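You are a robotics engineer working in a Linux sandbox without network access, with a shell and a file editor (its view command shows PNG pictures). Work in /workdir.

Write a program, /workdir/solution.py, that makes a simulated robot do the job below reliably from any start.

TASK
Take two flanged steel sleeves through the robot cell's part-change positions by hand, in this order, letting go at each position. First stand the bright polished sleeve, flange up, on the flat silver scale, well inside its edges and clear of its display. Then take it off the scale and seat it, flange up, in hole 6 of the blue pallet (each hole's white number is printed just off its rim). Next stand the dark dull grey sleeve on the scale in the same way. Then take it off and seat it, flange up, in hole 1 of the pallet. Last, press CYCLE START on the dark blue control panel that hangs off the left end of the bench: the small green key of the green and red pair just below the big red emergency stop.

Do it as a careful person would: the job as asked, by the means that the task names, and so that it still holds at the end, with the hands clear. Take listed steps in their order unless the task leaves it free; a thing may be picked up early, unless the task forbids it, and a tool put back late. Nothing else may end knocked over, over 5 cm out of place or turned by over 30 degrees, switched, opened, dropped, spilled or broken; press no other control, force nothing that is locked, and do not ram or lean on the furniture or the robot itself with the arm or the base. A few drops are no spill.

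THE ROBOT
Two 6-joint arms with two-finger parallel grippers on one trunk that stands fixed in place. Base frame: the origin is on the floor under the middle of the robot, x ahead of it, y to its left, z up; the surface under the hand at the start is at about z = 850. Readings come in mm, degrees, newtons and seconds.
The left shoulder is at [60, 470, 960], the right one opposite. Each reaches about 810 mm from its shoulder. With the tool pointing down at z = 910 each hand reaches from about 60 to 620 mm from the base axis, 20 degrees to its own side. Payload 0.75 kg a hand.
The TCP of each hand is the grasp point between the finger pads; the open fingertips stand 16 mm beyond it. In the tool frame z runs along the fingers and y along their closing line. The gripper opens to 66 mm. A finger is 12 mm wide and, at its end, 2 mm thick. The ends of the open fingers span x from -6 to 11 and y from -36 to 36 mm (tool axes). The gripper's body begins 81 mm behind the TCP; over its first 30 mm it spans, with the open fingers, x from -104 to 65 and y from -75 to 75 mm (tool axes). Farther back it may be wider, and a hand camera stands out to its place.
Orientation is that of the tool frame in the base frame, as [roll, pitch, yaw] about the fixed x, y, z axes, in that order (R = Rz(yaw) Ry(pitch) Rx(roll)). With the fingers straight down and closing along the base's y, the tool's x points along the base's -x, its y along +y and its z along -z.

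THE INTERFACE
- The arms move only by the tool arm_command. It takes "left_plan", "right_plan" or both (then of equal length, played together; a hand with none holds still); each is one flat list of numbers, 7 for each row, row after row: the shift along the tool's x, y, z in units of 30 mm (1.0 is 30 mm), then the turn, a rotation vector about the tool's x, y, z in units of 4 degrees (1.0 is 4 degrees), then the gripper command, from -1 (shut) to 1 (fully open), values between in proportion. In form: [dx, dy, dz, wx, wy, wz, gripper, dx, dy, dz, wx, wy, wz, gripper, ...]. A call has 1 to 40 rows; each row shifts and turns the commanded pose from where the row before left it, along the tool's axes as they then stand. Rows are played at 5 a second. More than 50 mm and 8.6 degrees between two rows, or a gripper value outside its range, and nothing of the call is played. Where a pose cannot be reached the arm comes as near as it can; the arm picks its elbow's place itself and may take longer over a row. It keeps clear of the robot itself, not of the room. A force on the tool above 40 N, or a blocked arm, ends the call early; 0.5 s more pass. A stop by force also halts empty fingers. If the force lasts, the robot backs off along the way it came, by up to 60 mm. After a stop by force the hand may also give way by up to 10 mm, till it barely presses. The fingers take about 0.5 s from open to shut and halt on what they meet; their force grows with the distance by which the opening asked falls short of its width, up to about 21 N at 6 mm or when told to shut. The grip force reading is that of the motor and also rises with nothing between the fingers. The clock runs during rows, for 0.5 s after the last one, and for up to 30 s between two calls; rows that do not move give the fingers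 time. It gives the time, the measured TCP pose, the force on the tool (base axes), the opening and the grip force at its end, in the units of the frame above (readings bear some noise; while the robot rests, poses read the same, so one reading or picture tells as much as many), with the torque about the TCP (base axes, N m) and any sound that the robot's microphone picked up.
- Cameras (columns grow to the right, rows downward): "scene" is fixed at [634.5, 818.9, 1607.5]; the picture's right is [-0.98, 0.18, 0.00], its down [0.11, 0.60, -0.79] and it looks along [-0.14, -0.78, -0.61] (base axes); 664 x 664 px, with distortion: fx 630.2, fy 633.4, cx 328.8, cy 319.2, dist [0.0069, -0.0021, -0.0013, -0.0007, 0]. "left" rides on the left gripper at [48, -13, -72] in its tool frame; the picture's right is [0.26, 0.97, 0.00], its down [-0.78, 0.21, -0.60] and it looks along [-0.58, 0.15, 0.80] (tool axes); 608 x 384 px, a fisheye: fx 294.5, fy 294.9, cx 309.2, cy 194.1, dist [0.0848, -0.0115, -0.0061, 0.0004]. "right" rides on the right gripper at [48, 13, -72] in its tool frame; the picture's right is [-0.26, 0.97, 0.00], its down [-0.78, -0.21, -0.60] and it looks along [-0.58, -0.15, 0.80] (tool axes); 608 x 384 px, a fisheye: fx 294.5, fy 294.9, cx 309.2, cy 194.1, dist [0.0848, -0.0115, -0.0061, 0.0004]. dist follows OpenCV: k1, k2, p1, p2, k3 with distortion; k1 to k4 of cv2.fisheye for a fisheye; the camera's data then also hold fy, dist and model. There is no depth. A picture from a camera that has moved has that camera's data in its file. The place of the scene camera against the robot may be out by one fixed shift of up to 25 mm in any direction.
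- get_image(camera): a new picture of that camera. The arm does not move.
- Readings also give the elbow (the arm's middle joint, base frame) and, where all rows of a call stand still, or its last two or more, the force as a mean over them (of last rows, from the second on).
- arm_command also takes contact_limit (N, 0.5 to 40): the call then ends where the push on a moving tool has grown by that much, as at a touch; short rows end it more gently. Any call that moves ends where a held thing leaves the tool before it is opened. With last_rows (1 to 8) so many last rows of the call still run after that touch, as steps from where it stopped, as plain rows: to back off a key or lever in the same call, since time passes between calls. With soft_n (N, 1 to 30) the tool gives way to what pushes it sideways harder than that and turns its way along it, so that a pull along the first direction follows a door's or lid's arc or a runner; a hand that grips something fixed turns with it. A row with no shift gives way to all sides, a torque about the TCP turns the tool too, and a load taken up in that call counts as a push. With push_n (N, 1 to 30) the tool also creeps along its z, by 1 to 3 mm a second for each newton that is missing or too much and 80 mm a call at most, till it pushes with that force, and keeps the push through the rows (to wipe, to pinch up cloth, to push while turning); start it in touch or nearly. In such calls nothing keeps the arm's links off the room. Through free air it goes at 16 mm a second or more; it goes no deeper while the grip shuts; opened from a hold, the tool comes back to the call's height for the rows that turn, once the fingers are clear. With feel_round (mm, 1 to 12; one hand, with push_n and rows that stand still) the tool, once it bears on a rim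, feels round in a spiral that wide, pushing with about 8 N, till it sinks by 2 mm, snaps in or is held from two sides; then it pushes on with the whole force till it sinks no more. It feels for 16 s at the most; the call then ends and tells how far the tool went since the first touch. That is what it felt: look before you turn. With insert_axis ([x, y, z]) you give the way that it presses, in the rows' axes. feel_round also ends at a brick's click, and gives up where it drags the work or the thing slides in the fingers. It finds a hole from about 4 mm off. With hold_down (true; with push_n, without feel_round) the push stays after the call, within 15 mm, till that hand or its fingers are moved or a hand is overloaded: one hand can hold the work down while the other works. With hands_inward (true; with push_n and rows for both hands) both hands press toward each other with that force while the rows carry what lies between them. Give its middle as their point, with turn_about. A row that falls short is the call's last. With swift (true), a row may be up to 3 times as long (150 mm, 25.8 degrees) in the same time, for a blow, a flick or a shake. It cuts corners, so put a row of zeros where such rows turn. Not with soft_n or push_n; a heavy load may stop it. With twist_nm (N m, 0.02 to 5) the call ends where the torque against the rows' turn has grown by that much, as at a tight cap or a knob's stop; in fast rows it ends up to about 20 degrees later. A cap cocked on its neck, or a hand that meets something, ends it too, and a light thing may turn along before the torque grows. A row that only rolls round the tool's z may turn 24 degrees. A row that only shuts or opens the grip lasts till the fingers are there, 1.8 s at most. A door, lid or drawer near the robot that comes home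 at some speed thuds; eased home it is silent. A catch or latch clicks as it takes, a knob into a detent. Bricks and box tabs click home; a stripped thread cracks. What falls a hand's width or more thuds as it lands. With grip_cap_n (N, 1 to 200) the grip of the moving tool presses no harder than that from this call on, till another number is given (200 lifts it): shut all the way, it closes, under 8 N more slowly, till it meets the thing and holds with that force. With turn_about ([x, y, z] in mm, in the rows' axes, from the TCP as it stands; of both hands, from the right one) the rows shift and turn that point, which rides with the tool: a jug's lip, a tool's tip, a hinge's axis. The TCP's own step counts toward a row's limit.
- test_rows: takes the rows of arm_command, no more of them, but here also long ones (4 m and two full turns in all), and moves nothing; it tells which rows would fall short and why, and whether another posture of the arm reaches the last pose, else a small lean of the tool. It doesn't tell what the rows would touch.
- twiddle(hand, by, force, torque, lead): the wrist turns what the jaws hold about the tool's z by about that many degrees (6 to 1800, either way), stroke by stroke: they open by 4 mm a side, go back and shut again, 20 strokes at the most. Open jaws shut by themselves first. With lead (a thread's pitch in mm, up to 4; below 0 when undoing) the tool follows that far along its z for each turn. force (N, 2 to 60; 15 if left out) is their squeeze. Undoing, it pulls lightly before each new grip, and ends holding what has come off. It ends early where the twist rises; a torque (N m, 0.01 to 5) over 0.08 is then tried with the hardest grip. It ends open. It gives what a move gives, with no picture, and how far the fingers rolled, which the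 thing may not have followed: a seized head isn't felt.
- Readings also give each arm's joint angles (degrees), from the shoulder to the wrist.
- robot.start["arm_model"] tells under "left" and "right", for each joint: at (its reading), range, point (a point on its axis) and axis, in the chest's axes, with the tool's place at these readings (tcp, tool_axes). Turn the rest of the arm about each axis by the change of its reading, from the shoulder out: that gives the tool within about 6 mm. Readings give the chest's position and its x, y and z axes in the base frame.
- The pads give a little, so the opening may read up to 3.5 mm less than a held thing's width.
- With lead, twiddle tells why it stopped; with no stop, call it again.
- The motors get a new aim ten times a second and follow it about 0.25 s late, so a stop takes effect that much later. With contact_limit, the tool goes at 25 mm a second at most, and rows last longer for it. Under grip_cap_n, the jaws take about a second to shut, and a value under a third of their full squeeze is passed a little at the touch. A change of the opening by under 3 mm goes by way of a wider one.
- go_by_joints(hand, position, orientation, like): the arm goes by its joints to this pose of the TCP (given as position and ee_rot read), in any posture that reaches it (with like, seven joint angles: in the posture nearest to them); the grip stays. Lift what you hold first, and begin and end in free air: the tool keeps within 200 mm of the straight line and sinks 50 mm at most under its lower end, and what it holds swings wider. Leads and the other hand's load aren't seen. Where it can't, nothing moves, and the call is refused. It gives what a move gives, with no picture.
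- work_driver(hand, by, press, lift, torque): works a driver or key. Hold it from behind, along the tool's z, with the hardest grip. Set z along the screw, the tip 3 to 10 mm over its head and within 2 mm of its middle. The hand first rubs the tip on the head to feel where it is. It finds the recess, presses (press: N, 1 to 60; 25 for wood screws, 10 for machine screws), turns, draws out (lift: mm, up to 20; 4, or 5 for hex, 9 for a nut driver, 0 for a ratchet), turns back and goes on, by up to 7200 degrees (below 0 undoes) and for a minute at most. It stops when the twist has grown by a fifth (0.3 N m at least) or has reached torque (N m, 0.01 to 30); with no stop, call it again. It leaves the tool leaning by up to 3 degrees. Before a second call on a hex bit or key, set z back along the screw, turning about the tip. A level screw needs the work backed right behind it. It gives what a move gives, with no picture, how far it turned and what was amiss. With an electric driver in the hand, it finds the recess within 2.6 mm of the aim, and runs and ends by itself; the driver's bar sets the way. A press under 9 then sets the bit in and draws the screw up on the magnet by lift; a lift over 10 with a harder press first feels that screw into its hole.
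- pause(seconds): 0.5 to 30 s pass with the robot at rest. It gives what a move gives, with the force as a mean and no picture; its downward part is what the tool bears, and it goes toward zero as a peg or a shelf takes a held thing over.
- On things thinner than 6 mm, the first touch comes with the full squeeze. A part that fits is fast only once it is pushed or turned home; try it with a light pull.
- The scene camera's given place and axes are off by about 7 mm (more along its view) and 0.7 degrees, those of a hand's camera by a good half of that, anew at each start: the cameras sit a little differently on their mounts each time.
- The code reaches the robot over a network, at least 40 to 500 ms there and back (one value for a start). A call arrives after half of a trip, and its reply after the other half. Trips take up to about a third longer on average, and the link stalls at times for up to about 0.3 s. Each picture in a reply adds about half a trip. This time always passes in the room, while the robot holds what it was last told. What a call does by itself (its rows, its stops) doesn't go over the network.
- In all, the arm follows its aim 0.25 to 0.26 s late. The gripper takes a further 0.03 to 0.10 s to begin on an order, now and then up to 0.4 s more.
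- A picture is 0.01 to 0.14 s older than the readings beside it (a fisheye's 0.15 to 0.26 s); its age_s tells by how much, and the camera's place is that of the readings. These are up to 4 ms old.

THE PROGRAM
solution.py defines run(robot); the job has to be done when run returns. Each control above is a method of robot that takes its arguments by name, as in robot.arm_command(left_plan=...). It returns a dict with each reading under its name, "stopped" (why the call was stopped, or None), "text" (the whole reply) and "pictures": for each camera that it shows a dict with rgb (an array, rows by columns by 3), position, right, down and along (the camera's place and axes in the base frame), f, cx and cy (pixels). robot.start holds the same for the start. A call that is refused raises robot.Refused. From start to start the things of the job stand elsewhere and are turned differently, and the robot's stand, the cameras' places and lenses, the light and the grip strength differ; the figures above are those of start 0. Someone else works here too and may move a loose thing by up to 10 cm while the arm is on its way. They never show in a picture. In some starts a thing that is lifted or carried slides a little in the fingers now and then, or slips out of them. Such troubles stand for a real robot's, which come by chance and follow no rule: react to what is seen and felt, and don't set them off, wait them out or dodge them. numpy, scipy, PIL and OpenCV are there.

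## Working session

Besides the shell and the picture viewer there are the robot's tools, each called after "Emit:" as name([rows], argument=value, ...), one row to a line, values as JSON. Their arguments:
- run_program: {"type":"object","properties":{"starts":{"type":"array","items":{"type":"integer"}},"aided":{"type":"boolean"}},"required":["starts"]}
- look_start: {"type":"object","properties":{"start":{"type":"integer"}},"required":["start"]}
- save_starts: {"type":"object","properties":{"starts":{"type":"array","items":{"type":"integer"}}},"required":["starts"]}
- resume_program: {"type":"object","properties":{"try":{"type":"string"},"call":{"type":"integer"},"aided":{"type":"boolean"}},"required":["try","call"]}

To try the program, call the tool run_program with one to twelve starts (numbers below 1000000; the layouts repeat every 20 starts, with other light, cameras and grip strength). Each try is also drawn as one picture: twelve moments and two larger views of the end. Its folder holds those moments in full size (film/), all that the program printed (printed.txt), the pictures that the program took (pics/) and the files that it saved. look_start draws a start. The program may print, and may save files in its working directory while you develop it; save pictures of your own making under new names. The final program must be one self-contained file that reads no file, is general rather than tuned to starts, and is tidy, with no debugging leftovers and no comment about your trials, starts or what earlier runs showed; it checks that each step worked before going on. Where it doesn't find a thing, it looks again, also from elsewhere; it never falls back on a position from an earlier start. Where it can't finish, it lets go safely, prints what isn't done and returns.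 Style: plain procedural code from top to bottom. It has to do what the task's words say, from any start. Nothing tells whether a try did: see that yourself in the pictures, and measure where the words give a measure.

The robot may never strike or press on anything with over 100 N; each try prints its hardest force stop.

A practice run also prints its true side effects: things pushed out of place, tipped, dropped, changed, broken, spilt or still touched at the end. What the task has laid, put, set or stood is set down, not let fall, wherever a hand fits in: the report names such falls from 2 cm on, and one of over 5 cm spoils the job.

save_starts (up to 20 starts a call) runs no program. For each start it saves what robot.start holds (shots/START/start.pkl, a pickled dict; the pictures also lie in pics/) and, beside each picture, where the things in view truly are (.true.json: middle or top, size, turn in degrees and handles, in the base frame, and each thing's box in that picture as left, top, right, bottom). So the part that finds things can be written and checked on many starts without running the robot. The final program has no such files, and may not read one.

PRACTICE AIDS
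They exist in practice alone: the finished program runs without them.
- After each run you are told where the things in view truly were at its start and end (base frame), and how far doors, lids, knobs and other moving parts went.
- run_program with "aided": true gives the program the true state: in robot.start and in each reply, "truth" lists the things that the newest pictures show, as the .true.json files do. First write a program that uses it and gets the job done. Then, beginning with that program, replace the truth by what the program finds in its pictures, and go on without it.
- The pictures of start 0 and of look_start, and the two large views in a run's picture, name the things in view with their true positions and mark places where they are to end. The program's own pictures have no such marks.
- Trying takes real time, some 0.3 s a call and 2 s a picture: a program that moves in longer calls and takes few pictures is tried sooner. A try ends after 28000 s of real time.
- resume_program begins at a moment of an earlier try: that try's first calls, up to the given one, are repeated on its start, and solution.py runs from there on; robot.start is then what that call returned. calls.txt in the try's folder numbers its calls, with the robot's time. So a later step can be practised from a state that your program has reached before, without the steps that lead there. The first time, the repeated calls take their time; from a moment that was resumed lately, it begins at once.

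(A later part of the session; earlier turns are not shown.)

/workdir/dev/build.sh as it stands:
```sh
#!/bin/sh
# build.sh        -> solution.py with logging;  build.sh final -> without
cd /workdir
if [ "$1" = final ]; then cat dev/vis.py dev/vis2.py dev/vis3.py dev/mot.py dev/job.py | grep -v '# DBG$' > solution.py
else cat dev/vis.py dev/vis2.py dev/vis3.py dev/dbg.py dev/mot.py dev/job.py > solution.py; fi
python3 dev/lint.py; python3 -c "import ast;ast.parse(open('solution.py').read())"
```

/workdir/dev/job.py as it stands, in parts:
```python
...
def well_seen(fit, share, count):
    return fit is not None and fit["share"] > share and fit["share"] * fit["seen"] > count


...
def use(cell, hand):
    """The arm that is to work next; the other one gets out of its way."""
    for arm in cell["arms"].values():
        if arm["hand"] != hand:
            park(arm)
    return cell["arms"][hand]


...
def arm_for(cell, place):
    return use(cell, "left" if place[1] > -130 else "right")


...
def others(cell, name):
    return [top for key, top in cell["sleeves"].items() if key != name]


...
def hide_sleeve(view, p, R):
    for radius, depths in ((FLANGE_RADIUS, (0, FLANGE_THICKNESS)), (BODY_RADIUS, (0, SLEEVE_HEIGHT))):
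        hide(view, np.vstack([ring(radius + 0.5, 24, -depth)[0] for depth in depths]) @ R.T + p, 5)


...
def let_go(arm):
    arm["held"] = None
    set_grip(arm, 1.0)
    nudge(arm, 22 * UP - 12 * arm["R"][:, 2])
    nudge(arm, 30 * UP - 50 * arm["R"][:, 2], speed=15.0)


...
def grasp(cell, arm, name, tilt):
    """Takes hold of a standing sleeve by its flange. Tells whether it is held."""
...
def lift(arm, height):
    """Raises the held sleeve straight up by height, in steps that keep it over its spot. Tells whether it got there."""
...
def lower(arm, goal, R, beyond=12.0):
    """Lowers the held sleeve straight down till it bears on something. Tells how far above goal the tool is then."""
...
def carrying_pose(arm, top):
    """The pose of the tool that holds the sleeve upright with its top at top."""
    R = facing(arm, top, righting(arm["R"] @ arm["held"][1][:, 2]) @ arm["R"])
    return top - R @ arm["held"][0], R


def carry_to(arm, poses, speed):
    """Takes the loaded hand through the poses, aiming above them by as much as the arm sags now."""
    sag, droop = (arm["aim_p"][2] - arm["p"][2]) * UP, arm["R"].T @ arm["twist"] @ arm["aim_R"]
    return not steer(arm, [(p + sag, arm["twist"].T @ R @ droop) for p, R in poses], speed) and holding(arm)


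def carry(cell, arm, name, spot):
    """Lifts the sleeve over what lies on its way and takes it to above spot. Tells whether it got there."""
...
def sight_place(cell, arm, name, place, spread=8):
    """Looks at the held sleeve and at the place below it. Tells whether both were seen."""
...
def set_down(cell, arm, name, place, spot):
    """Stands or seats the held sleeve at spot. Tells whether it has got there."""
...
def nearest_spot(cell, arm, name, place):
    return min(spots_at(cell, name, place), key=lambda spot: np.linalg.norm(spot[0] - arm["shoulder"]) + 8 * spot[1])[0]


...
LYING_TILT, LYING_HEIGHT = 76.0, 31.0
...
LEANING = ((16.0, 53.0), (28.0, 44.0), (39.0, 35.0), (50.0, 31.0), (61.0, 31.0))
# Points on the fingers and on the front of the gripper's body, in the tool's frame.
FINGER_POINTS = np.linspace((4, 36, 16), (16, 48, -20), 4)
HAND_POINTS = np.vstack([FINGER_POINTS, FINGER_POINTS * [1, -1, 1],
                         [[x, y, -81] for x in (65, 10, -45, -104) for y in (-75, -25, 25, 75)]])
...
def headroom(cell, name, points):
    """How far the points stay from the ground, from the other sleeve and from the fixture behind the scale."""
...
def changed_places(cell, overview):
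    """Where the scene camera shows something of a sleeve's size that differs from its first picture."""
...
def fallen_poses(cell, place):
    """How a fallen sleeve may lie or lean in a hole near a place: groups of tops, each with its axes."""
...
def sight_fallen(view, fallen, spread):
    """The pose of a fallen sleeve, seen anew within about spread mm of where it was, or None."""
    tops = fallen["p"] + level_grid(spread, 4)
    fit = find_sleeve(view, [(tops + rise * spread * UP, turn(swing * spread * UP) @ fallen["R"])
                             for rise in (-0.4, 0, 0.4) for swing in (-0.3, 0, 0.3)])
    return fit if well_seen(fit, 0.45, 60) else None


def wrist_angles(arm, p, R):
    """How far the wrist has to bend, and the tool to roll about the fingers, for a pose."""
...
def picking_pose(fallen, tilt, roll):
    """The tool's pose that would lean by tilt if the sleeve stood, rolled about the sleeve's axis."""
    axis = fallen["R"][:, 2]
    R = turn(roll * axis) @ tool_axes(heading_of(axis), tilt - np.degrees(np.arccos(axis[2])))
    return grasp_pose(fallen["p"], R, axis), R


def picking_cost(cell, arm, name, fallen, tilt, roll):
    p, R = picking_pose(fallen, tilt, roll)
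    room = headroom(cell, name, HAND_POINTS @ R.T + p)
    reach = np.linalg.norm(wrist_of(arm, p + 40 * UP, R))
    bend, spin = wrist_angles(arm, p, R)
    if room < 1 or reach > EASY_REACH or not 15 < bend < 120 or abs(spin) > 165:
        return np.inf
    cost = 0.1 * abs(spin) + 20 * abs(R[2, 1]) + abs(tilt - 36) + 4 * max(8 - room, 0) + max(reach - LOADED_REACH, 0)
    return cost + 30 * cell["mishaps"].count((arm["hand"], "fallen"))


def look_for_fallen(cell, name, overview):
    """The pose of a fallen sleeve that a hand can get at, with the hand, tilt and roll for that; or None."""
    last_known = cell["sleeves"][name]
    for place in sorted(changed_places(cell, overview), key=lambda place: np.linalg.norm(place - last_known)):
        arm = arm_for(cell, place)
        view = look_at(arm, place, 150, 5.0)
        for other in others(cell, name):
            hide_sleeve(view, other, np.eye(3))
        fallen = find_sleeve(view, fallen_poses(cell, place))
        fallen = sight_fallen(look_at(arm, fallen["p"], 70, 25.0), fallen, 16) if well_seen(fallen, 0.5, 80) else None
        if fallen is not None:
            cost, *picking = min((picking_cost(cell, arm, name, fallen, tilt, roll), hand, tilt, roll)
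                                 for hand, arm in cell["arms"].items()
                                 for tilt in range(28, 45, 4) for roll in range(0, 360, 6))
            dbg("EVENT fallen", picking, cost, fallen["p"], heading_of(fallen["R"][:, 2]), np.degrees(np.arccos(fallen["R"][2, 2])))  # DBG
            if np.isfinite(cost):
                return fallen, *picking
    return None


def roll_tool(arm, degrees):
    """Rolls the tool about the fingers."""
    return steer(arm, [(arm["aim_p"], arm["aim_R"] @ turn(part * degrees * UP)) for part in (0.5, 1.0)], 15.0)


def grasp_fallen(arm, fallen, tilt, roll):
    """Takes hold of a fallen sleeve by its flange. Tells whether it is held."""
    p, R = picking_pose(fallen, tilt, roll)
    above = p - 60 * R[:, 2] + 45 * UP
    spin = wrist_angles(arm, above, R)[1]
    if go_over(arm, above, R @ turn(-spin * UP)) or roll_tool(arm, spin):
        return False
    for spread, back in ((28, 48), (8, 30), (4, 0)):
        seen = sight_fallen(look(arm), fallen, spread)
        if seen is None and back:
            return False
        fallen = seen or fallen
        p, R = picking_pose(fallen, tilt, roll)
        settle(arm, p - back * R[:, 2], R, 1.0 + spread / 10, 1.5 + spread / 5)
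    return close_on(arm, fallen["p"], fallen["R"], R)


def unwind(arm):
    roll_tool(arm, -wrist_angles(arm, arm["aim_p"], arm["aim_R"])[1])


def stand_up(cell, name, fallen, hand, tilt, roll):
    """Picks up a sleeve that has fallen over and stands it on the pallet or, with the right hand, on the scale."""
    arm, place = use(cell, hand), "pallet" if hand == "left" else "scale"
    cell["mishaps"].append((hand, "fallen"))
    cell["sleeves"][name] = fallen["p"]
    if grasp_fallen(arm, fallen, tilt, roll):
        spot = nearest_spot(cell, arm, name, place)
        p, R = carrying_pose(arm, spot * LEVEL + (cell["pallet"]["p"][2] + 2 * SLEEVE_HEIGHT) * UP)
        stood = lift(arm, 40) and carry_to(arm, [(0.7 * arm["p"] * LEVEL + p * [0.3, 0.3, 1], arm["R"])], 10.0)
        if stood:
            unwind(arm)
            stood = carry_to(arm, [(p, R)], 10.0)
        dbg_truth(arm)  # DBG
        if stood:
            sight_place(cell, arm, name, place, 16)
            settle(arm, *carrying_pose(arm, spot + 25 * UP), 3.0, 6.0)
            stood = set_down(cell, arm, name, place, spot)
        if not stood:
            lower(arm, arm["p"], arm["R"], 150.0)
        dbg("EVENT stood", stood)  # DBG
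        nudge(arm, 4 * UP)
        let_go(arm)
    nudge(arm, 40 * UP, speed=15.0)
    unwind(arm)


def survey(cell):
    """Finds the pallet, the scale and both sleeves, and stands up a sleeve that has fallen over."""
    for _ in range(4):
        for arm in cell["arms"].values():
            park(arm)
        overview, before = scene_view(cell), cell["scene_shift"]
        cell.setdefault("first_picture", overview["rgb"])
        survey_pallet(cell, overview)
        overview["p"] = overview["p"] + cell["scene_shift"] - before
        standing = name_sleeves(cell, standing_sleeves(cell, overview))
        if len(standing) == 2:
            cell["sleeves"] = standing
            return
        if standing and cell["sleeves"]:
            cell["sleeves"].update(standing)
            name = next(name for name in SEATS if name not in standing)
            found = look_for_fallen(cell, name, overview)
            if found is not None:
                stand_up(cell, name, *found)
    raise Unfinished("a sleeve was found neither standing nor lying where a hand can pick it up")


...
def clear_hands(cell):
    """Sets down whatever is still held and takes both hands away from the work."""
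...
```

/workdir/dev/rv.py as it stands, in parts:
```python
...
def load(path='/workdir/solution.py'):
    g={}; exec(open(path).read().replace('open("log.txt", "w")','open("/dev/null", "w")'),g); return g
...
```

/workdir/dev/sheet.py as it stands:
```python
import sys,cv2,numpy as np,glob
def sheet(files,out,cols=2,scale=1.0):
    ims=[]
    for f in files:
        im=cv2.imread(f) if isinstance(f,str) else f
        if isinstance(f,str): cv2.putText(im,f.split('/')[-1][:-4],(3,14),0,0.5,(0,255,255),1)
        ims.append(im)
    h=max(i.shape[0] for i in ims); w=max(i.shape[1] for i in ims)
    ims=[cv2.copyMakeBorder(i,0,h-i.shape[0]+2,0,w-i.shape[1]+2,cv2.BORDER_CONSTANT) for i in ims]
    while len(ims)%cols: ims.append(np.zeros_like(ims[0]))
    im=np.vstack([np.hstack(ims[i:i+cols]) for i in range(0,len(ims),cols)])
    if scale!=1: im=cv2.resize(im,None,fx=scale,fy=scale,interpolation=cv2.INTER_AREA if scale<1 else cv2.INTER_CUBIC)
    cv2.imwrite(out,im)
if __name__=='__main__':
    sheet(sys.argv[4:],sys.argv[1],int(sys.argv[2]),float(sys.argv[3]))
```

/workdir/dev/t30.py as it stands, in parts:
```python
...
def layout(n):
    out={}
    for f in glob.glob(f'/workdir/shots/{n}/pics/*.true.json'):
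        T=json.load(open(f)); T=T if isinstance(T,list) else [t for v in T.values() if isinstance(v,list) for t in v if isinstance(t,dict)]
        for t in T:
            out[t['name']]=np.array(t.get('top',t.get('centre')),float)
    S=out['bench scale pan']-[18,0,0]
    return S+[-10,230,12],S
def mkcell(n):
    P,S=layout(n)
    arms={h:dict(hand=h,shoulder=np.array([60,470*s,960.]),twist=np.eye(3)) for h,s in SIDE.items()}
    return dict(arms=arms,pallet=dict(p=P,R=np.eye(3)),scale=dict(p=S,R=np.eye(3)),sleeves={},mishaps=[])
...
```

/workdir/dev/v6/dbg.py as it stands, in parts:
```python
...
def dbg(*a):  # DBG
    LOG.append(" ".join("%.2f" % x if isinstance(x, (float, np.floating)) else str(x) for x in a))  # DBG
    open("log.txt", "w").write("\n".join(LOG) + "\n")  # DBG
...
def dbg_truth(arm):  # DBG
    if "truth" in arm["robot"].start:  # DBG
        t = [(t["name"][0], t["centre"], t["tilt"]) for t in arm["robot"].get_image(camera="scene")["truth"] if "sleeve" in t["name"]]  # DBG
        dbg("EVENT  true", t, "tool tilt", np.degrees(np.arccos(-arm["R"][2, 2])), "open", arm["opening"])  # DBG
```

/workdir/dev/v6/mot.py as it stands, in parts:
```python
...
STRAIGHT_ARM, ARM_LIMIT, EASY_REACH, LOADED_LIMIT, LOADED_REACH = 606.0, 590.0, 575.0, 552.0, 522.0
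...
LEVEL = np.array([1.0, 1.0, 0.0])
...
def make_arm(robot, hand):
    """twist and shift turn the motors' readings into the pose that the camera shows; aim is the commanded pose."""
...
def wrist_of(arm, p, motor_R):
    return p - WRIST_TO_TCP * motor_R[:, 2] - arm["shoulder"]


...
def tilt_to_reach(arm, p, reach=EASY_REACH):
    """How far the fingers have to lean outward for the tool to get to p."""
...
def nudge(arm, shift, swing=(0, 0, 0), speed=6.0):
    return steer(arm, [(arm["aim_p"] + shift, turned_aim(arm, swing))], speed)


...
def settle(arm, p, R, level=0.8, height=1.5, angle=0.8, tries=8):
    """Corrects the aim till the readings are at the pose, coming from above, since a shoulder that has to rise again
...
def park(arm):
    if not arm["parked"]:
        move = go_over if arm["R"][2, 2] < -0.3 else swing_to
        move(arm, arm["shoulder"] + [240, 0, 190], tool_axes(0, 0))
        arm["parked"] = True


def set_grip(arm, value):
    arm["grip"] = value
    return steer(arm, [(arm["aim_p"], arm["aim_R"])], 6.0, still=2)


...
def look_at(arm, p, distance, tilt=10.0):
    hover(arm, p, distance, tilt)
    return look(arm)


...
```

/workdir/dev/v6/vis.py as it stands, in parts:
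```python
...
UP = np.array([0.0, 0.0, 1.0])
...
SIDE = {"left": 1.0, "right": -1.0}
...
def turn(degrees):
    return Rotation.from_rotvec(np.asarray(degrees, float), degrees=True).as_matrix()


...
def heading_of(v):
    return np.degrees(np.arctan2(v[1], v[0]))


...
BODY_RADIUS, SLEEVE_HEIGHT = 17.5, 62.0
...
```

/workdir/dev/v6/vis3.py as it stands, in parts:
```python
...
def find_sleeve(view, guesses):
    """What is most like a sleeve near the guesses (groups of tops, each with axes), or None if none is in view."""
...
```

```bash
cd /workdir && python3 - <<'E'
import pickle,numpy as np
np.set_printoptions(suppress=True,precision=1,linewidth=200)
C=pickle.load(open('runs/032_start5014/calls.pkl','rb'))
i=[k for k,c in enumerate(C) if c['held']][0]
for c in C[i-8:i+9]: print(c['t'],c['held'],np.array(c['q']),c['p'],c['F'])
E
grep -n "" runs/032_start5014/calls.txt | sed -n 100,125p | cut -d: -f2 | tr '\n' ';'; ls runs/032_start5014/pics | grep png | tr '\n' ' '; grep "pallet left\|pallet right\|twist" runs/032_start5014/log.txt | head -4
```

```text
208.7 False [ 60.1  38.    0.   58.1 -19.7  90.3 -17.4] [372.1  62.1 941.3] [ 14.3 -25.3   2. ]
210.0 False [ 59.9  37.6   0.   59.5 -19.3  89.2 -17.4] [371.6  63.7 936.6] [ 14.  -25.2   2.1]
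213.5 False [ 59.   37.3   0.   64.7 -19.4  84.4 -16.4] [375.4  73.  912.7] [ 14.  -23.6  -0.3]
214.9 False [ 58.9  37.2   0.   64.4 -19.6  84.7 -16.4] [376.9  73.6 914.9] [-5.6  9.6 -5.8]
216.3 False [ 58.9  37.2   0.   64.4 -19.9  84.1 -16.2] [378.7  72.2 915.2] [-1.9 -0.2 -0.6]
217.6 False [ 58.9  37.3   0.   64.4 -20.   84.2 -16.2] [379.1  72.7 915.4] [-9.4 15.1 -1.3]
219.0 False [ 58.9  38.    0.   64.  -20.   84.5 -16.3] [378.9  72.7 910.4] [-10.9  20.3  -2.2]
220.2 False [ 59.   38.2   0.   64.  -19.7  84.5 -16.3] [377.9  71.6 908.5] [-7.3 13.4  0.7]
221.7 True [ 58.9  38.5   0.   63.6 -19.7  84.7 -16.3] [378.6  71.5 908.2] [-7.2 13.6  2.5]
223.1 True [ 58.9  38.6   0.   63.1 -19.2  85.3 -16.5] [377.4  71.5 909.4] [-12.9  22.1  -7.5]
224.5 True [ 58.9  38.6   0.   62.  -19.4  86.6 -17.2] [377.9  71.2 915.2] [-12.2  21.1  -7.3]
225.8 True [ 58.9  38.6   0.   61.8 -19.6  86.9 -17.2] [378.1  71.6 916.6] [-6.6 10.2 -9.1]
227.2 True [ 58.9  38.6   0.   61.7 -19.6  87.1 -17.2] [378.2  71.8 917.2] [ -2.8   5.8 -10.7]
228.6 True [ 58.9  38.5   0.   61.4 -19.6  87.6 -17.2] [378.2  72.  919.4] [ -1.6   2.8 -13.8]
230.4 True [ 59.1  36.2   0.   60.4 -19.9  87.7 -17.5] [379.9  67.2 945.2] [  6.4 -10.3   0.7]
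231.8 True [ 59.1  36.2   0.   60.4 -19.9  87.7 -17.5] [380.   67.7 945.2] [ 0.5 -0.8  0.4]
233.6 False [ 59.1  36.2   0.   60.4 -19.9  87.7 -17.5] [380.1  67.6 945.4] [-4.3  6.3 -2.3]
100 199.3 s get_image;101 204.0 s arm_command;102 205.5 s arm_command;103 205.8 s get_image;104 208.7 s arm_command;105 210.0 s arm_command;106 210.3 s get_image;107 213.5 s arm_command;108 214.9 s arm_command;109 216.3 s arm_command;110 217.6 s arm_command;111 219.0 s arm_command;112 220.2 s arm_command;113 221.7 s arm_command;114 223.1 s arm_command;115 224.5 s arm_command;116 225.8 s arm_command;117 227.2 s arm_command;118 228.6 s arm_command;119 230.4 s arm_command;120 230.7 s get_image;121 231.8 s arm_command;122 233.6 s arm_command;123 236.2 s arm_command;124 238.5 s arm_command;125 240.3 s arm_command;063_left.png 064_right.png 065_scene.png 069_right.png 074_right.png 082_left.png 086_left.png 091_left.png 094_left.png 098_left.png 101_left.png 105_left.png 112_right.png 119_left.png 122_left.png 126_left.png 130_left.png 133_left.png 149_scene.png 161_scene.png 164_right.png 169_right.png 176_left.png 179_left.png 182_left.png 186_left.png 189_left.png 192_left.png 196_left.png 202_right.png 209_left.png 212_left.png 214_left.png 216_left.png 221_left.png 224_left.png 226_left.png 231_scene.png 234_right.png 238_right.png 245_left.png 248_left.png 251_left.png 255_left.png 258_left.png 261_left.png 264_left.png 271_right.png 277_left.png 280_left.png 282_left.png 284_left.png 288_left.png 291_left.png 295_left.png 302_scene.png 305_right.png 309_right.png 316_left.png 319_left.png 322_left.png 325_left.png 328_left.png 332_left.png 335_left.png 341_right.png 348_left.png 351_left.png 353_left.png 355_left.png 357_left.png 362_left.png 364_left.png pallet right [350.3 128.8 883.3]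 [ 0.6 -2.8 -2.9] sh 0.80 n 270
twist right [-0.6  2.8  2.6] shift [0. 0. 0.]
pallet left [337.7 104.3 884.1] [-2.  -1.3 -3. ] sh 0.88 n 260
twist left [2.  1.3 2.6] shift [ 1.1 16.9 -0.6]
```

```bash
cd /workdir && cat > solution.py <<'E'
import numpy as np
from scipy.spatial.transform import Rotation
def run(robot):
    r=robot.start
    for i in range(9):
        g=robot.get_image(camera="left")
        print(i,r["left_position"],r["left_grip_width"],r["left_finger_force"],r["left_wrist_force"],[(t["centre"],t["tilt"]) for t in g["truth"] if "polished" in t["name"]],r["stopped"])
        R=Rotation.from_euler("xyz",r["left_ee_rot"],degrees=True).as_matrix()
        d=R.T@[0,0,3.5]/30
        r=robot.arm_command(left_plan=[*d,0,0,0,-1]*2+[0,0,0,0,0,0,-1])
E
```

```text
(no output)
```

Emit:
resume_program(try="032_start5014", call=113, aided=true)

```text
start 5014: the program ran to its end; ended at 236 s after 18 calls; force stops 0; side effects: done is still touched; picture: runs/033_start5014/film.png
truly, at the start (base frame, mm): polished sleeve middle [380.0, 197.0, 889.0], turned -90.0 degrees; bench scale pan top [368.0, -111.0, 868.0], turned -90.0 degrees; pallet nest 6 top [300.0, 41.0, 858.0], turned -90.0 degrees; dull sleeve middle [561.0, 39.0, 881.0], turned 179.0 degrees; pallet nest 1 top [380.0, 197.0, 858.0], turned -90.0 degrees; cycle start key middle [780.0, 424.0, 1118.0], slid to -0.0 (shut 0.0, open 2.0); path clear button middle [540.0, -438.0, 916.0], slid to -0.0 (shut 0.0, open 4.0); path selector middle [555.0, -385.0, 919.0], turned to 40.0 degrees (shut 0.0, open 120.0); touch pad five middle [535.0, -290.0, 911.0], slid to -0.0 (shut 0.0, open 5.0); fixture key middle [487.0, -190.0, 941.0], turned -90.0 degrees; fixture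 key ring middle [471.0, -190.0, 930.0], turned to 0.0 degrees (shut 0.0, open 360.0); parts pallet middle [340.0, 119.0, 865.0], turned -90.0 degrees; fixture key switch middle [501.0, -190.0, 941.0], turned to -0.0 degrees (shut 0.0, open 90.0); plain spare fixture key middle [471.0, -190.0, 909.0], turned to 0.0 degrees (shut 0.0, open 80.0); bench scale tare button middle [264.0, -166.0, 869.0], slid to -0.0 (shut 0.0, open 2.0); touch pad six middle [655.0, -310.0, 991.0], slid to -0.0 (shut 0.0, open 5.0)
truly, at the end (base frame, mm): polished sleeve middle [378.0, 104.0, 938.0], turned -82.0 degrees; bench scale pan top [368.0, -111.0, 868.0], turned -90.0 degrees; pallet nest 6 top [300.0, 41.0, 858.0], turned -90.0 degrees; dull sleeve middle [561.0, 39.0, 881.0], turned 179.0 degrees; pallet nest 1 top [380.0, 197.0, 858.0], turned -90.0 degrees; parts pallet middle [340.0, 119.0, 865.0], turned -90.0 degrees; bench scale middle [350.0, -111.0, 859.0], turned -90.0 degrees; touch pad one middle [545.0, -90.0, 921.0], slid to -0.0 (shut 0.0, open 5.0); bench scale tare button middle [264.0, -166.0, 869.0], slid to -0.0 (shut 0.0, open 2.0); fixture key ring middle [471.0, -190.0, 930.0], turned to 0.0 degrees (shut 0.0, open 360.0); plain spare fixture key middle [471.0, -190.0, 909.0], turned to 0.0 degrees (shut 0.0, open 80.0); fixture key middle [487.0, -190.0, 941.0], turned -90.0 degrees; fixture key switch middle [501.0, -190.0, 941.0], turned to -0.0 degrees (shut 0.0, open 90.0); sponge middle [690.0, 150.0, 866.0]; touch pad three middle [585.0, -190.0, 961.0], slid to -0.0 (shut 0.0, open 5.0); path clear button middle [540.0, -438.0, 916.0], slid to -0.0 (shut 0.0, open 4.0)
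truly, parts that move: cycle start key slides from 0 (shut) to 2 (open) mm: -0 at the start, -0 to -0 on the way, -0 at the end; path clear button slides from 0 (shut) to 4 (open) mm: -0 at the start, -0 to -0 on the way, -0 at the end; path selector turns from 0 (shut) to 120 (open) degrees: 40 at the start, 40 to 40 on the way, 40 at the end; touch pad five slides from 0 (shut) to 5 (open) mm: -0 at the start, -0 to -0 on the way, -0 at the end; fixture key ring turns from 0 (shut) to 360 (open) degrees: 0 at the start, 0 to 0 on the way, 0 at the end; fixture key switch turns from 0 (shut) to 90 (open) degrees: -0 at the start, -0 to -0 on the way, -0 at the end; plain spare fixture key turns from 0 (shut) to 80 (open) degrees: 0 at the start, 0 to 0 on the way, 0 at the end; bench scale tare button slides from 0 (shut) to 2 (open) mm: -0 at the start, -0 to -0 on the way, -0 at the end
0 [378.6, 71.8, 908.2] 55.5 28.3 [-3.8, 5.9, 3.5] [([381.0, 104.0, 897.0], 61)] None
1 [377.5, 71.8, 908.9] 55.5 27.0 [-12.3, 21.9, -6.6] [([380.0, 104.0, 897.0], 61)] None
2 [377.5, 71.5, 914.2] 55.5 27.9 [-12.9, 22.5, -7.4] [([380.0, 104.0, 903.0], 61)] None
3 [377.5, 71.6, 917.9] 55.5 27.6 [-11.1, 19.2, -9.1] [([380.0, 104.0, 907.0], 61)] None
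4 [376.9, 72.1, 921.3] 55.5 27.7 [-9.0, 16.0, -10.0] [([379.0, 104.0, 910.0], 62)] None
5 [376.8, 72.6, 925.8] 55.5 28.2 [-6.1, 10.5, -10.3] [([378.0, 105.0, 915.0], 62)] None
6 [376.4, 72.9, 930.6] 55.5 28.2 [-5.8, 11.7, -11.8] [([378.0, 105.0, 920.0], 62)] None
7 [376.3, 72.4, 936.6] 55.5 27.9 [-6.0, 11.3, -12.0] [([378.0, 105.0, 926.0], 62)] None
8 [376.3, 71.8, 943.0] 55.5 27.1 [-6.1, 11.7, -11.5] [([378.0, 104.0, 932.0], 62)] None
```

```bash
cd /workdir && python3 - <<'E'
import sys,cv2,glob; sys.path.insert(0,'dev')
from sheet import sheet
F=sorted(glob.glob('runs/033_start5014/pics/*left.png')); print(F)
sheet([F[-9],F[-1],'runs/032_start5014/pics/133_left.png'],'dev/z.png',3,0.8)
E
```

```text
['runs/033_start5014/pics/144_left.png', 'runs/033_start5014/pics/146_left.png', 'runs/033_start5014/pics/148_left.png', 'runs/033_start5014/pics/151_left.png', 'runs/033_start5014/pics/153_left.png', 'runs/033_start5014/pics/155_left.png', 'runs/033_start5014/pics/157_left.png', 'runs/033_start5014/pics/159_left.png', 'runs/033_start5014/pics/161_left.png']
```

View /workdir/dev/z.png

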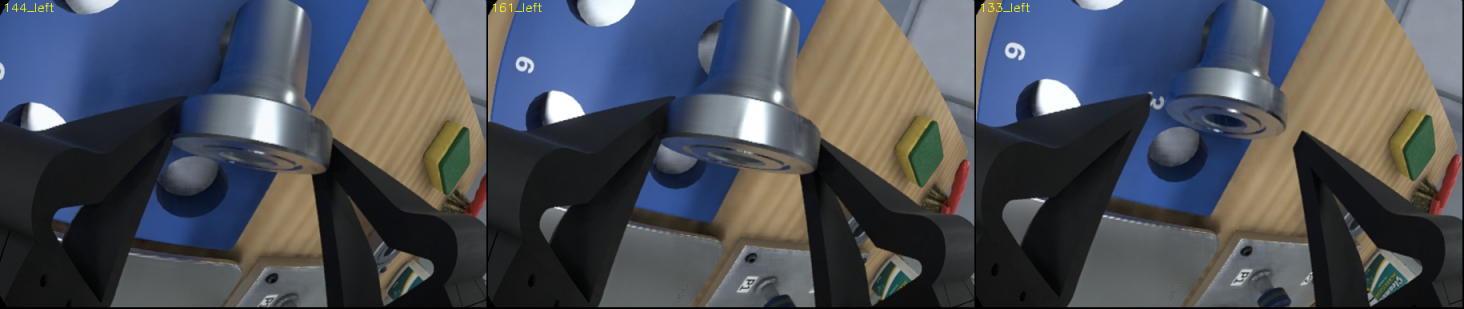

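```bash
cd /workdir && python3 - <<'E'
import pickle
S=pickle.load(open('shots/0/start.pkl','rb'))
print(S['arm_model']['left']['range'])
E
grep -n "def test\|^def " dev/vis.py dev/vis2.py | cut -d: -f3- | tr '\n' ' ' | cut -c1-2500; cat dev/lint.py
```

```text
[[-175.0, 175.0], [-104.0, 70.0], [0.0, 0.0], [2.0, 178.0], [-175.0, 175.0], [-105.0, 126.0], [-175.0, 175.0]]
def unit(v): def turn(degrees): def turn_of(R): def heading_of(v): def ring(radius, count, z=0.0): def segment(a, b, count, first=0.04, last=0.96): def joined(parts): def make_view(picture): def project(view, points): def sample(image, pixels): def outline(view, model, p, R): def find_edges(image, pixels, normals, signs, reach): def fit_edges(view, image, model, p, R, slack, reaches, contrast): def top_view(view, image, centre, half, step): def camera_mount(hand): def finger_corners(side, opening): def calibrate_camera(hand, picture): def hide(view, points, margin=9): def hand_view(hand, picture, mount, opening, twist=np.eye(3), shift=0.0): def blueness(view): def fit_pallet(view, p, R, slack=(15, 15, 15, 4, 4, 4), reaches=(10, 7, 4, 3, 2, 2)): def flange_model(view, p, R): def edge_maps(view, blur): def fit_flange(view, p, R, spread=5.0, lean=3.0): def peaks(score, count, apart): def flange_candidates(view, centre, half, count): def find_flanges(view, centre, half, heights, count): def flange_brightness(view, fit): def best_placing(evidence, draw_template, half, step, angles): def pallet_template(x, y): def find_pallet(view, centre, half): def numeral_whiteness(view, p, R): def warmth(view): def scale_template(x, y): def scale_model(): def fit_scale(view, p, R): def display_greenness(view, p, R): def find_scale(view, centre, half): def upright_ring(centre, radius, count): def fit_key(view, p, R, close=False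): def colour_spots(mask): def sight_line(view, pixel): def key_pairs(view): def find_key(view): 
import ast,sys,builtins,symtable
src=open('/workdir/solution.py').read(); top=symtable.symtable(src,'s','exec'); tree=ast.parse(src)
defined={s.get_name() for s in top.get_symbols() if s.is_assigned() or s.is_imported() or s.is_namespace()}
used={n.id for n in ast.walk(tree) if isinstance(n,ast.Name) and isinstance(n.ctx,ast.Load)}
def walk(t):
    for s in t.get_symbols():
        if s.is_global() and s.is_referenced() and s.get_name() not in defined and not hasattr(builtins,s.get_name()): print('undefined',t.get_name(),s.get_name())
    for c in t.get_children(): walk(c)
walk(top)
for d in defined-used-{'run'}: print('unused',d)
for f in tree.body:
    if isinstance(f,ast.FunctionDef):
        ld={n.id for n in ast.walk(f) if isinstance(n,ast.Name) and isinstance(n.ctx,ast.Load)}
        st={n.id for n in ast.walk(f) if isinstance(n,ast.Name) and isinstance(n.ctx,ast.Store)}|{a.arg for a in f.args.args}
        if st-ld-{'_'}: print('unused local',f.name,st-ld-{'_'})
```

```bash
cd /workdir && python3 - <<'E'
s=open('dev/job.py').read()
a=s.index('def picking_cost('); b=s.index('def roll_tool(')
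s=s[:a]+'''def picking_cost(cell, arm, name, fallen, tilt, roll):
    p, R = picking_pose(fallen, tilt, roll)
    reach = np.linalg.norm(wrist_of(arm, p + 40 * UP, R))
    if R[2, 2] > -0.5 or reach > EASY_REACH:
        return np.inf
    room = headroom(cell, name, HAND_POINTS @ R.T + p)
    bend, spin = wrist_angles(arm, p + 20 * UP, R)
    if room < 1 or not 15 < bend < 120 or abs(spin) > 165:
        return np.inf
    cost = 0.1 * abs(spin) + 20 * abs(R[2, 1]) + 4 * max(8 - room, 0) + max(reach - LOADED_REACH, 0)
    cost += abs(tilt - 36) if tilt in ERECTING_TILTS else 35 + 0.2 * tilt
    return cost + 30 * cell["picks"].count((arm["hand"], tilt in ERECTING_TILTS))


def easiest_pick(cell, name, fallen, hands, tilts):
    """Cost, hand, tilt and roll of the easiest way to take hold of a fallen sleeve."""
    return min((picking_cost(cell, cell["arms"][hand], name, fallen, tilt, roll), hand, tilt, roll)
               for hand in hands for tilt in tilts for roll in range(0, 360, 6))


def look_for_fallen(cell, name, overview):
    """The pose of a fallen sleeve that a hand can get at, with the hand, tilt and roll for that; or None."""
    last_known = cell["sleeves"][name] * LEVEL + (cell["pallet"]["p"][2] + 10) * UP
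    places = sorted(changed_places(cell, overview), key=lambda place: np.linalg.norm(place - last_known))
    for place in [last_known] + places:
        arm = arm_for(cell, place)
        view = look_at(arm, place, 150, 5.0)
        for other in others(cell, name):
            hide_sleeve(view, other, np.eye(3))
        fallen = find_sleeve(view, fallen_poses(cell, place))
        fallen = sight_fallen(look_at(arm, fallen["p"], 70, 25.0), fallen, 16) if well_seen(fallen, 0.5, 80) else None
        if fallen is not None:
            cost, *picking = easiest_pick(cell, name, fallen, SIDE, [*ERECTING_TILTS, *TURNING_TILTS])
            dbg("EVENT fallen", picking, cost, fallen["p"], heading_of(fallen["R"][:, 2]), np.degrees(np.arccos(fallen["R"][2, 2])))  # DBG
            if np.isfinite(cost):
                return fallen, *picking
    return None


'''+s[b:]
s=s.replace("above = p - 60 * R[:, 2] + 45 * UP\n    spin","above = p - 75 * R[:, 2] + 30 * UP\n    spin")
a=s.index('def stand_up('); b=s.index('def survey(cell)')
s=s[:a]+'''def erect(cell, arm, name, place, spot):
    """Turns the held sleeve upright and stands it at spot. Tells whether it stands."""
    if not carry_to(arm, [carrying_pose(arm, spot * LEVEL + swinging_height(cell))], 10.0):
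        return False
    sight_place(cell, arm, name, place, 16)
    settle(arm, *carrying_pose(arm, spot + 25 * UP), 3.0, 6.0)
    return set_down(cell, arm, name, place, spot)


def laying_pose(cell, arm, name, spot, tilt):
    """The tool's pose that lays the held sleeve at spot, headed so that it can be stood up from there."""
    plans = []
    for heading in range(0, 360, 15):
        top = spot + turn(heading * UP) @ [25, 0, LYING_HEIGHT - SLEEVE_HEIGHT]
        lying = dict(p=top, R=turn(heading * UP) @ turn([0, LYING_TILT, 0]))
        cost, _, _, roll = easiest_pick(cell, name, lying, [arm["hand"]], [tilt])
        if np.isfinite(cost):
            cost += easiest_pick(cell, name, lying, SIDE, ERECTING_TILTS)[0]
        plans.append((cost, picking_pose(lying, tilt, roll)))
    cost, pose = min(plans, key=lambda plan: plan[0])
    dbg("EVENT laying", cost, 15 * int(np.argmin([plan[0] for plan in plans])))  # DBG
    return pose if np.isfinite(cost) else None


def lay_down(cell, arm, name, place, spot, tilt):
    """Turns the held sleeve round and lays it at spot. Tells whether it lies there."""
    pose = laying_pose(cell, arm, name, spot, tilt)
    if pose is None:
        return False
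    p, R = pose
    spin = wrist_angles(arm, p + 50 * UP, R)[1]
    if not carry_to(arm, [(p + 50 * UP, R @ turn(-spin * UP))], 10.0) or roll_tool(arm, spin):
        return False
    sight_place(cell, arm, name, place, 16)
    settle(arm, p + 22 * UP, R, 3.0, 6.0, 2.0)
    return abs(lower(arm, p, R, 25.0)) < 20


def swinging_height(cell):
    """At this height a sleeve can be turned any way without touching the other one."""
    return (cell["pallet"]["p"][2] + 2 * SLEEVE_HEIGHT) * UP


def rescue(cell, name, fallen, hand, tilt, roll):
    """Picks up a fallen sleeve and stands it, or lays it the other way round, on the pallet or on the scale."""
    arm, place = use(cell, hand), "pallet" if hand == "left" else "scale"
    cell["sleeves"][name] = fallen["p"]
    if grasp_fallen(arm, fallen, tilt, roll):
        spot = nearest_spot(cell, arm, name, place)
        aside = (0.7 * arm["p"] + 0.3 * spot) * LEVEL + swinging_height(cell)
        placed = lift(arm, 40) and carry_to(arm, [(aside, arm["R"])], 10.0)
        if placed:
            unwind(arm)
            if tilt in ERECTING_TILTS:
                placed = erect(cell, arm, name, place, spot)
            else:
                placed = lay_down(cell, arm, name, place, spot, tilt)
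        if not placed:
            lower(arm, arm["p"], arm["R"], 150.0)
        dbg_truth(arm)  # DBG
        dbg("EVENT placed", placed)  # DBG
        cell["sleeves"][name] = arm["p"] if tilt not in ERECTING_TILTS or not placed else spot
        nudge(arm, 4 * UP)
        let_go(arm)
    cell["picks"].append((hand, tilt in ERECTING_TILTS))
    nudge(arm, 40 * UP, speed=15.0)
    unwind(arm)


'''+s[b:]
s=s.replace("stand_up(cell, name, *found)","rescue(cell, name, *found)")
s=s.replace('''stands up a sleeve that has fallen over."""
    for _ in range(4):''','''stands up a sleeve that has fallen over."""
    cell["picks"] = []
    for _ in range(10):''')
s=s.replace('''# Points on the fingers and''','''# The angles between the fingers and a fallen sleeve's axis at which it can be stood up, or else turned round.
ERECTING_TILTS, TURNING_TILTS = range(28, 45, 4), range(52, 125, 8)
# Points on the fingers and''')
open('dev/job.py','w').write(s)
E
sh dev/build.sh final && cat > dev/t31.py <<'E'
import sys; sys.path[:0]=['/workdir/dev','/workdir']
from t30 import *
import time
def one(a):
    n,hand,tilt=a; cell=mkcell(n); cell['picks']=[]; arm=cell['arms'][hand]
    spot=nearest_spot(cell,arm,'x','pallet' if hand=='left' else 'scale')
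    plans=[]
    for heading in range(0, 360, 15):
        top = spot + turn(heading * UP) @ [25, 0, LYING_HEIGHT - SLEEVE_HEIGHT]
        lying = dict(p=top, R=turn(heading * UP) @ turn([0, LYING_TILT, 0]))
        cost, _, _, roll = easiest_pick(cell, 'x', lying, [hand], [tilt]); c2=(np.inf,'-')
        if np.isfinite(cost): c2=easiest_pick(cell, 'x', lying, SIDE, ERECTING_TILTS)
        plans.append((cost+c2[0],cost-35-0.2*tilt,c2[0],c2[1][0],heading))
    b=min(plans); return '%4.0f/%3.0f%s@%3d'%b[1:]
if __name__=='__main__':
    P={tuple(layout(n)[0][:2]):n for n in range(20)}
    for key in [(340,119),(340,40+11),(340,-32),(390,97),(390,21),(390,-24)]:
        for hand in SIDE:
            t=time.time(); print(key,hand[0],' '.join(Pool(2).map(one,[(P[key],hand,t) for t in (60,84,100,108,116,124)])),'%.0fs'%(time.time()-t),flush=True)
E
OMP_NUM_THREADS=1 timeout 550 python3 dev/t31.py
```

```text
(340, 119) l    6/  5l@240    8/  5l@240    9/  5l@240   10/  5l@240   11/  5l@240   11/  5l@240 11s
(340, 119) r    7/  8r@135   12/  7r@150   18/  8r@165   23/  8r@180   17/ 21l@105   19/ 21l@105 8s
(340, 51) l    7/  8l@ 30    9/  8l@ 30   10/  8l@ 30   10/  8l@ 30   12/  7l@210   12/  7l@210 11s
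(340, 51) r    6/  5r@120   12/  5r@120   14/  8r@270   14/  8r@270   14/  8r@270   18/  8r@270 8s
(340, -32) l   13/  9l@180   24/ 11r@210    2/ 12r@285    3/ 12r@285    4/ 12r@285    6/ 12r@285 8s
(340, -32) r    4/  4r@ 90    6/  4r@ 90    8/  4r@ 90    9/  4r@ 90   10/  4r@ 90   12/  4r@ 90 9s
(390, 97) l    8/  6l@225    9/  6l@225   10/  6l@225   11/  6l@225   11/  6l@225   12/  6l@225 11s
(390, 97) r    9/  7r@150   13/  7r@150   28/  9r@270   37/  9r@270   40/ 17r@120   46/ 17r@120 8s
(390, 21) l   12/  8l@ 60   14/ 10l@210    5/ 12r@270    6/ 12r@270    7/ 12r@270    9/ 12r@270 10s
(390, 21) r    7/  6r@120   13/  6r@120   13/  8r@270   14/  8r@270   16/  8r@270   19/  8r@270 9s
(390, -24) l   15/  9l@180   37/ 12r@210    8/ 11r@270    5/ 11r@270    7/ 11r@270    8/ 11r@270 9s
(390, -24) r    6/  5r@105   10/  5r@105    8/ 10r@ 90    9/ 10r@ 90   10/ 10r@ 90   11/ 10r@ 90 9s
```

```bash
cd /workdir && cat > dev/exp12.py <<'E'


def run(robot):
    cell = dict(robot=robot, arms={hand: make_arm(robot, hand) for hand in SIDE}, scene_shift=np.zeros(3), sleeves={}, mishaps=[], set_at={})
    survey(cell)
    rng = np.random.default_rng(int(abs(robot.start["pictures"]["scene"]["position"][0]) * 10))
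    def truth(s):
        r = robot.get_image(camera="scene")
        t = [(t["name"][0], t["centre"], t["tilt"]) for t in r["truth"] if "sleeve" in t["name"]]
        dbg("EVENT truth", s, t)
    name = "polished"
    for attempt in range(4):
        hand = "left" if rng.uniform() < 0.7 else "right"
        dist = {h: np.linalg.norm((cell["sleeves"][name] - a["shoulder"]) * LEVEL) for h, a in cell["arms"].items()}
        if dist[hand] > 640: hand = min(dist, key=dist.get)
        arm = use(cell, hand)
        if not grasp(cell, arm, name, min(45, max(30.0, tilt_to_reach(arm, cell["sleeves"][name], LOADED_REACH)))):
            survey(cell); continue
        for _ in range(200):
            if hand == "left": spot = cell["pallet"]["p"] + [rng.uniform(-45, 45), rng.uniform(-90, 50), 62]
            else: spot = cell["scale"]["p"] + [rng.uniform(-10, 30), rng.uniform(-20, 40), 62]
            if np.linalg.norm((spot - arm["shoulder"]) * LEVEL) < 590 and all(np.linalg.norm((spot - o) * LEVEL) > 100 for o in others(cell, name)):
                break
        if carry(cell, arm, name, spot):
            a = np.radians(rng.uniform(-50, 40) if hand == "left" else rng.uniform(-10, 60))
            nudge(arm, (-8 if hand == "left" else -20) * UP, 38 * np.array([-np.sin(a), np.cos(a), 0]), 14.0)
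        set_grip(arm, 1.0); arm["held"] = None
        cell["sleeves"][name] = arm["p"]
        nudge(arm, 50 * UP, speed=15.0)
        park(arm); truth("dropped")
        cell["mishaps"] = []
        try:
            survey(cell)
        except Unfinished as e:
            print(e); truth("failed"); break
        truth("after")
    clear_hands(cell)
E
cat > dev/ev2.sh <<'E'
#!/bin/sh
for d in "$@"; do echo "== $d"; grep -n "EVENT\|STOPPED\|SHORT" $d/log.txt | sed "s/EVENT //; s/  */ /g; s/\[ /[/g; s/ \]/]/g; s/\.0\([],]\)/\1/g; s/, ('d'.*)\]//; s/'//g; s/stopped in row [0-9]* //" | cut -c1-105; done
E
sh dev/build.sh && cat dev/exp12.py >> solution.py
```

```text
(no output)
```

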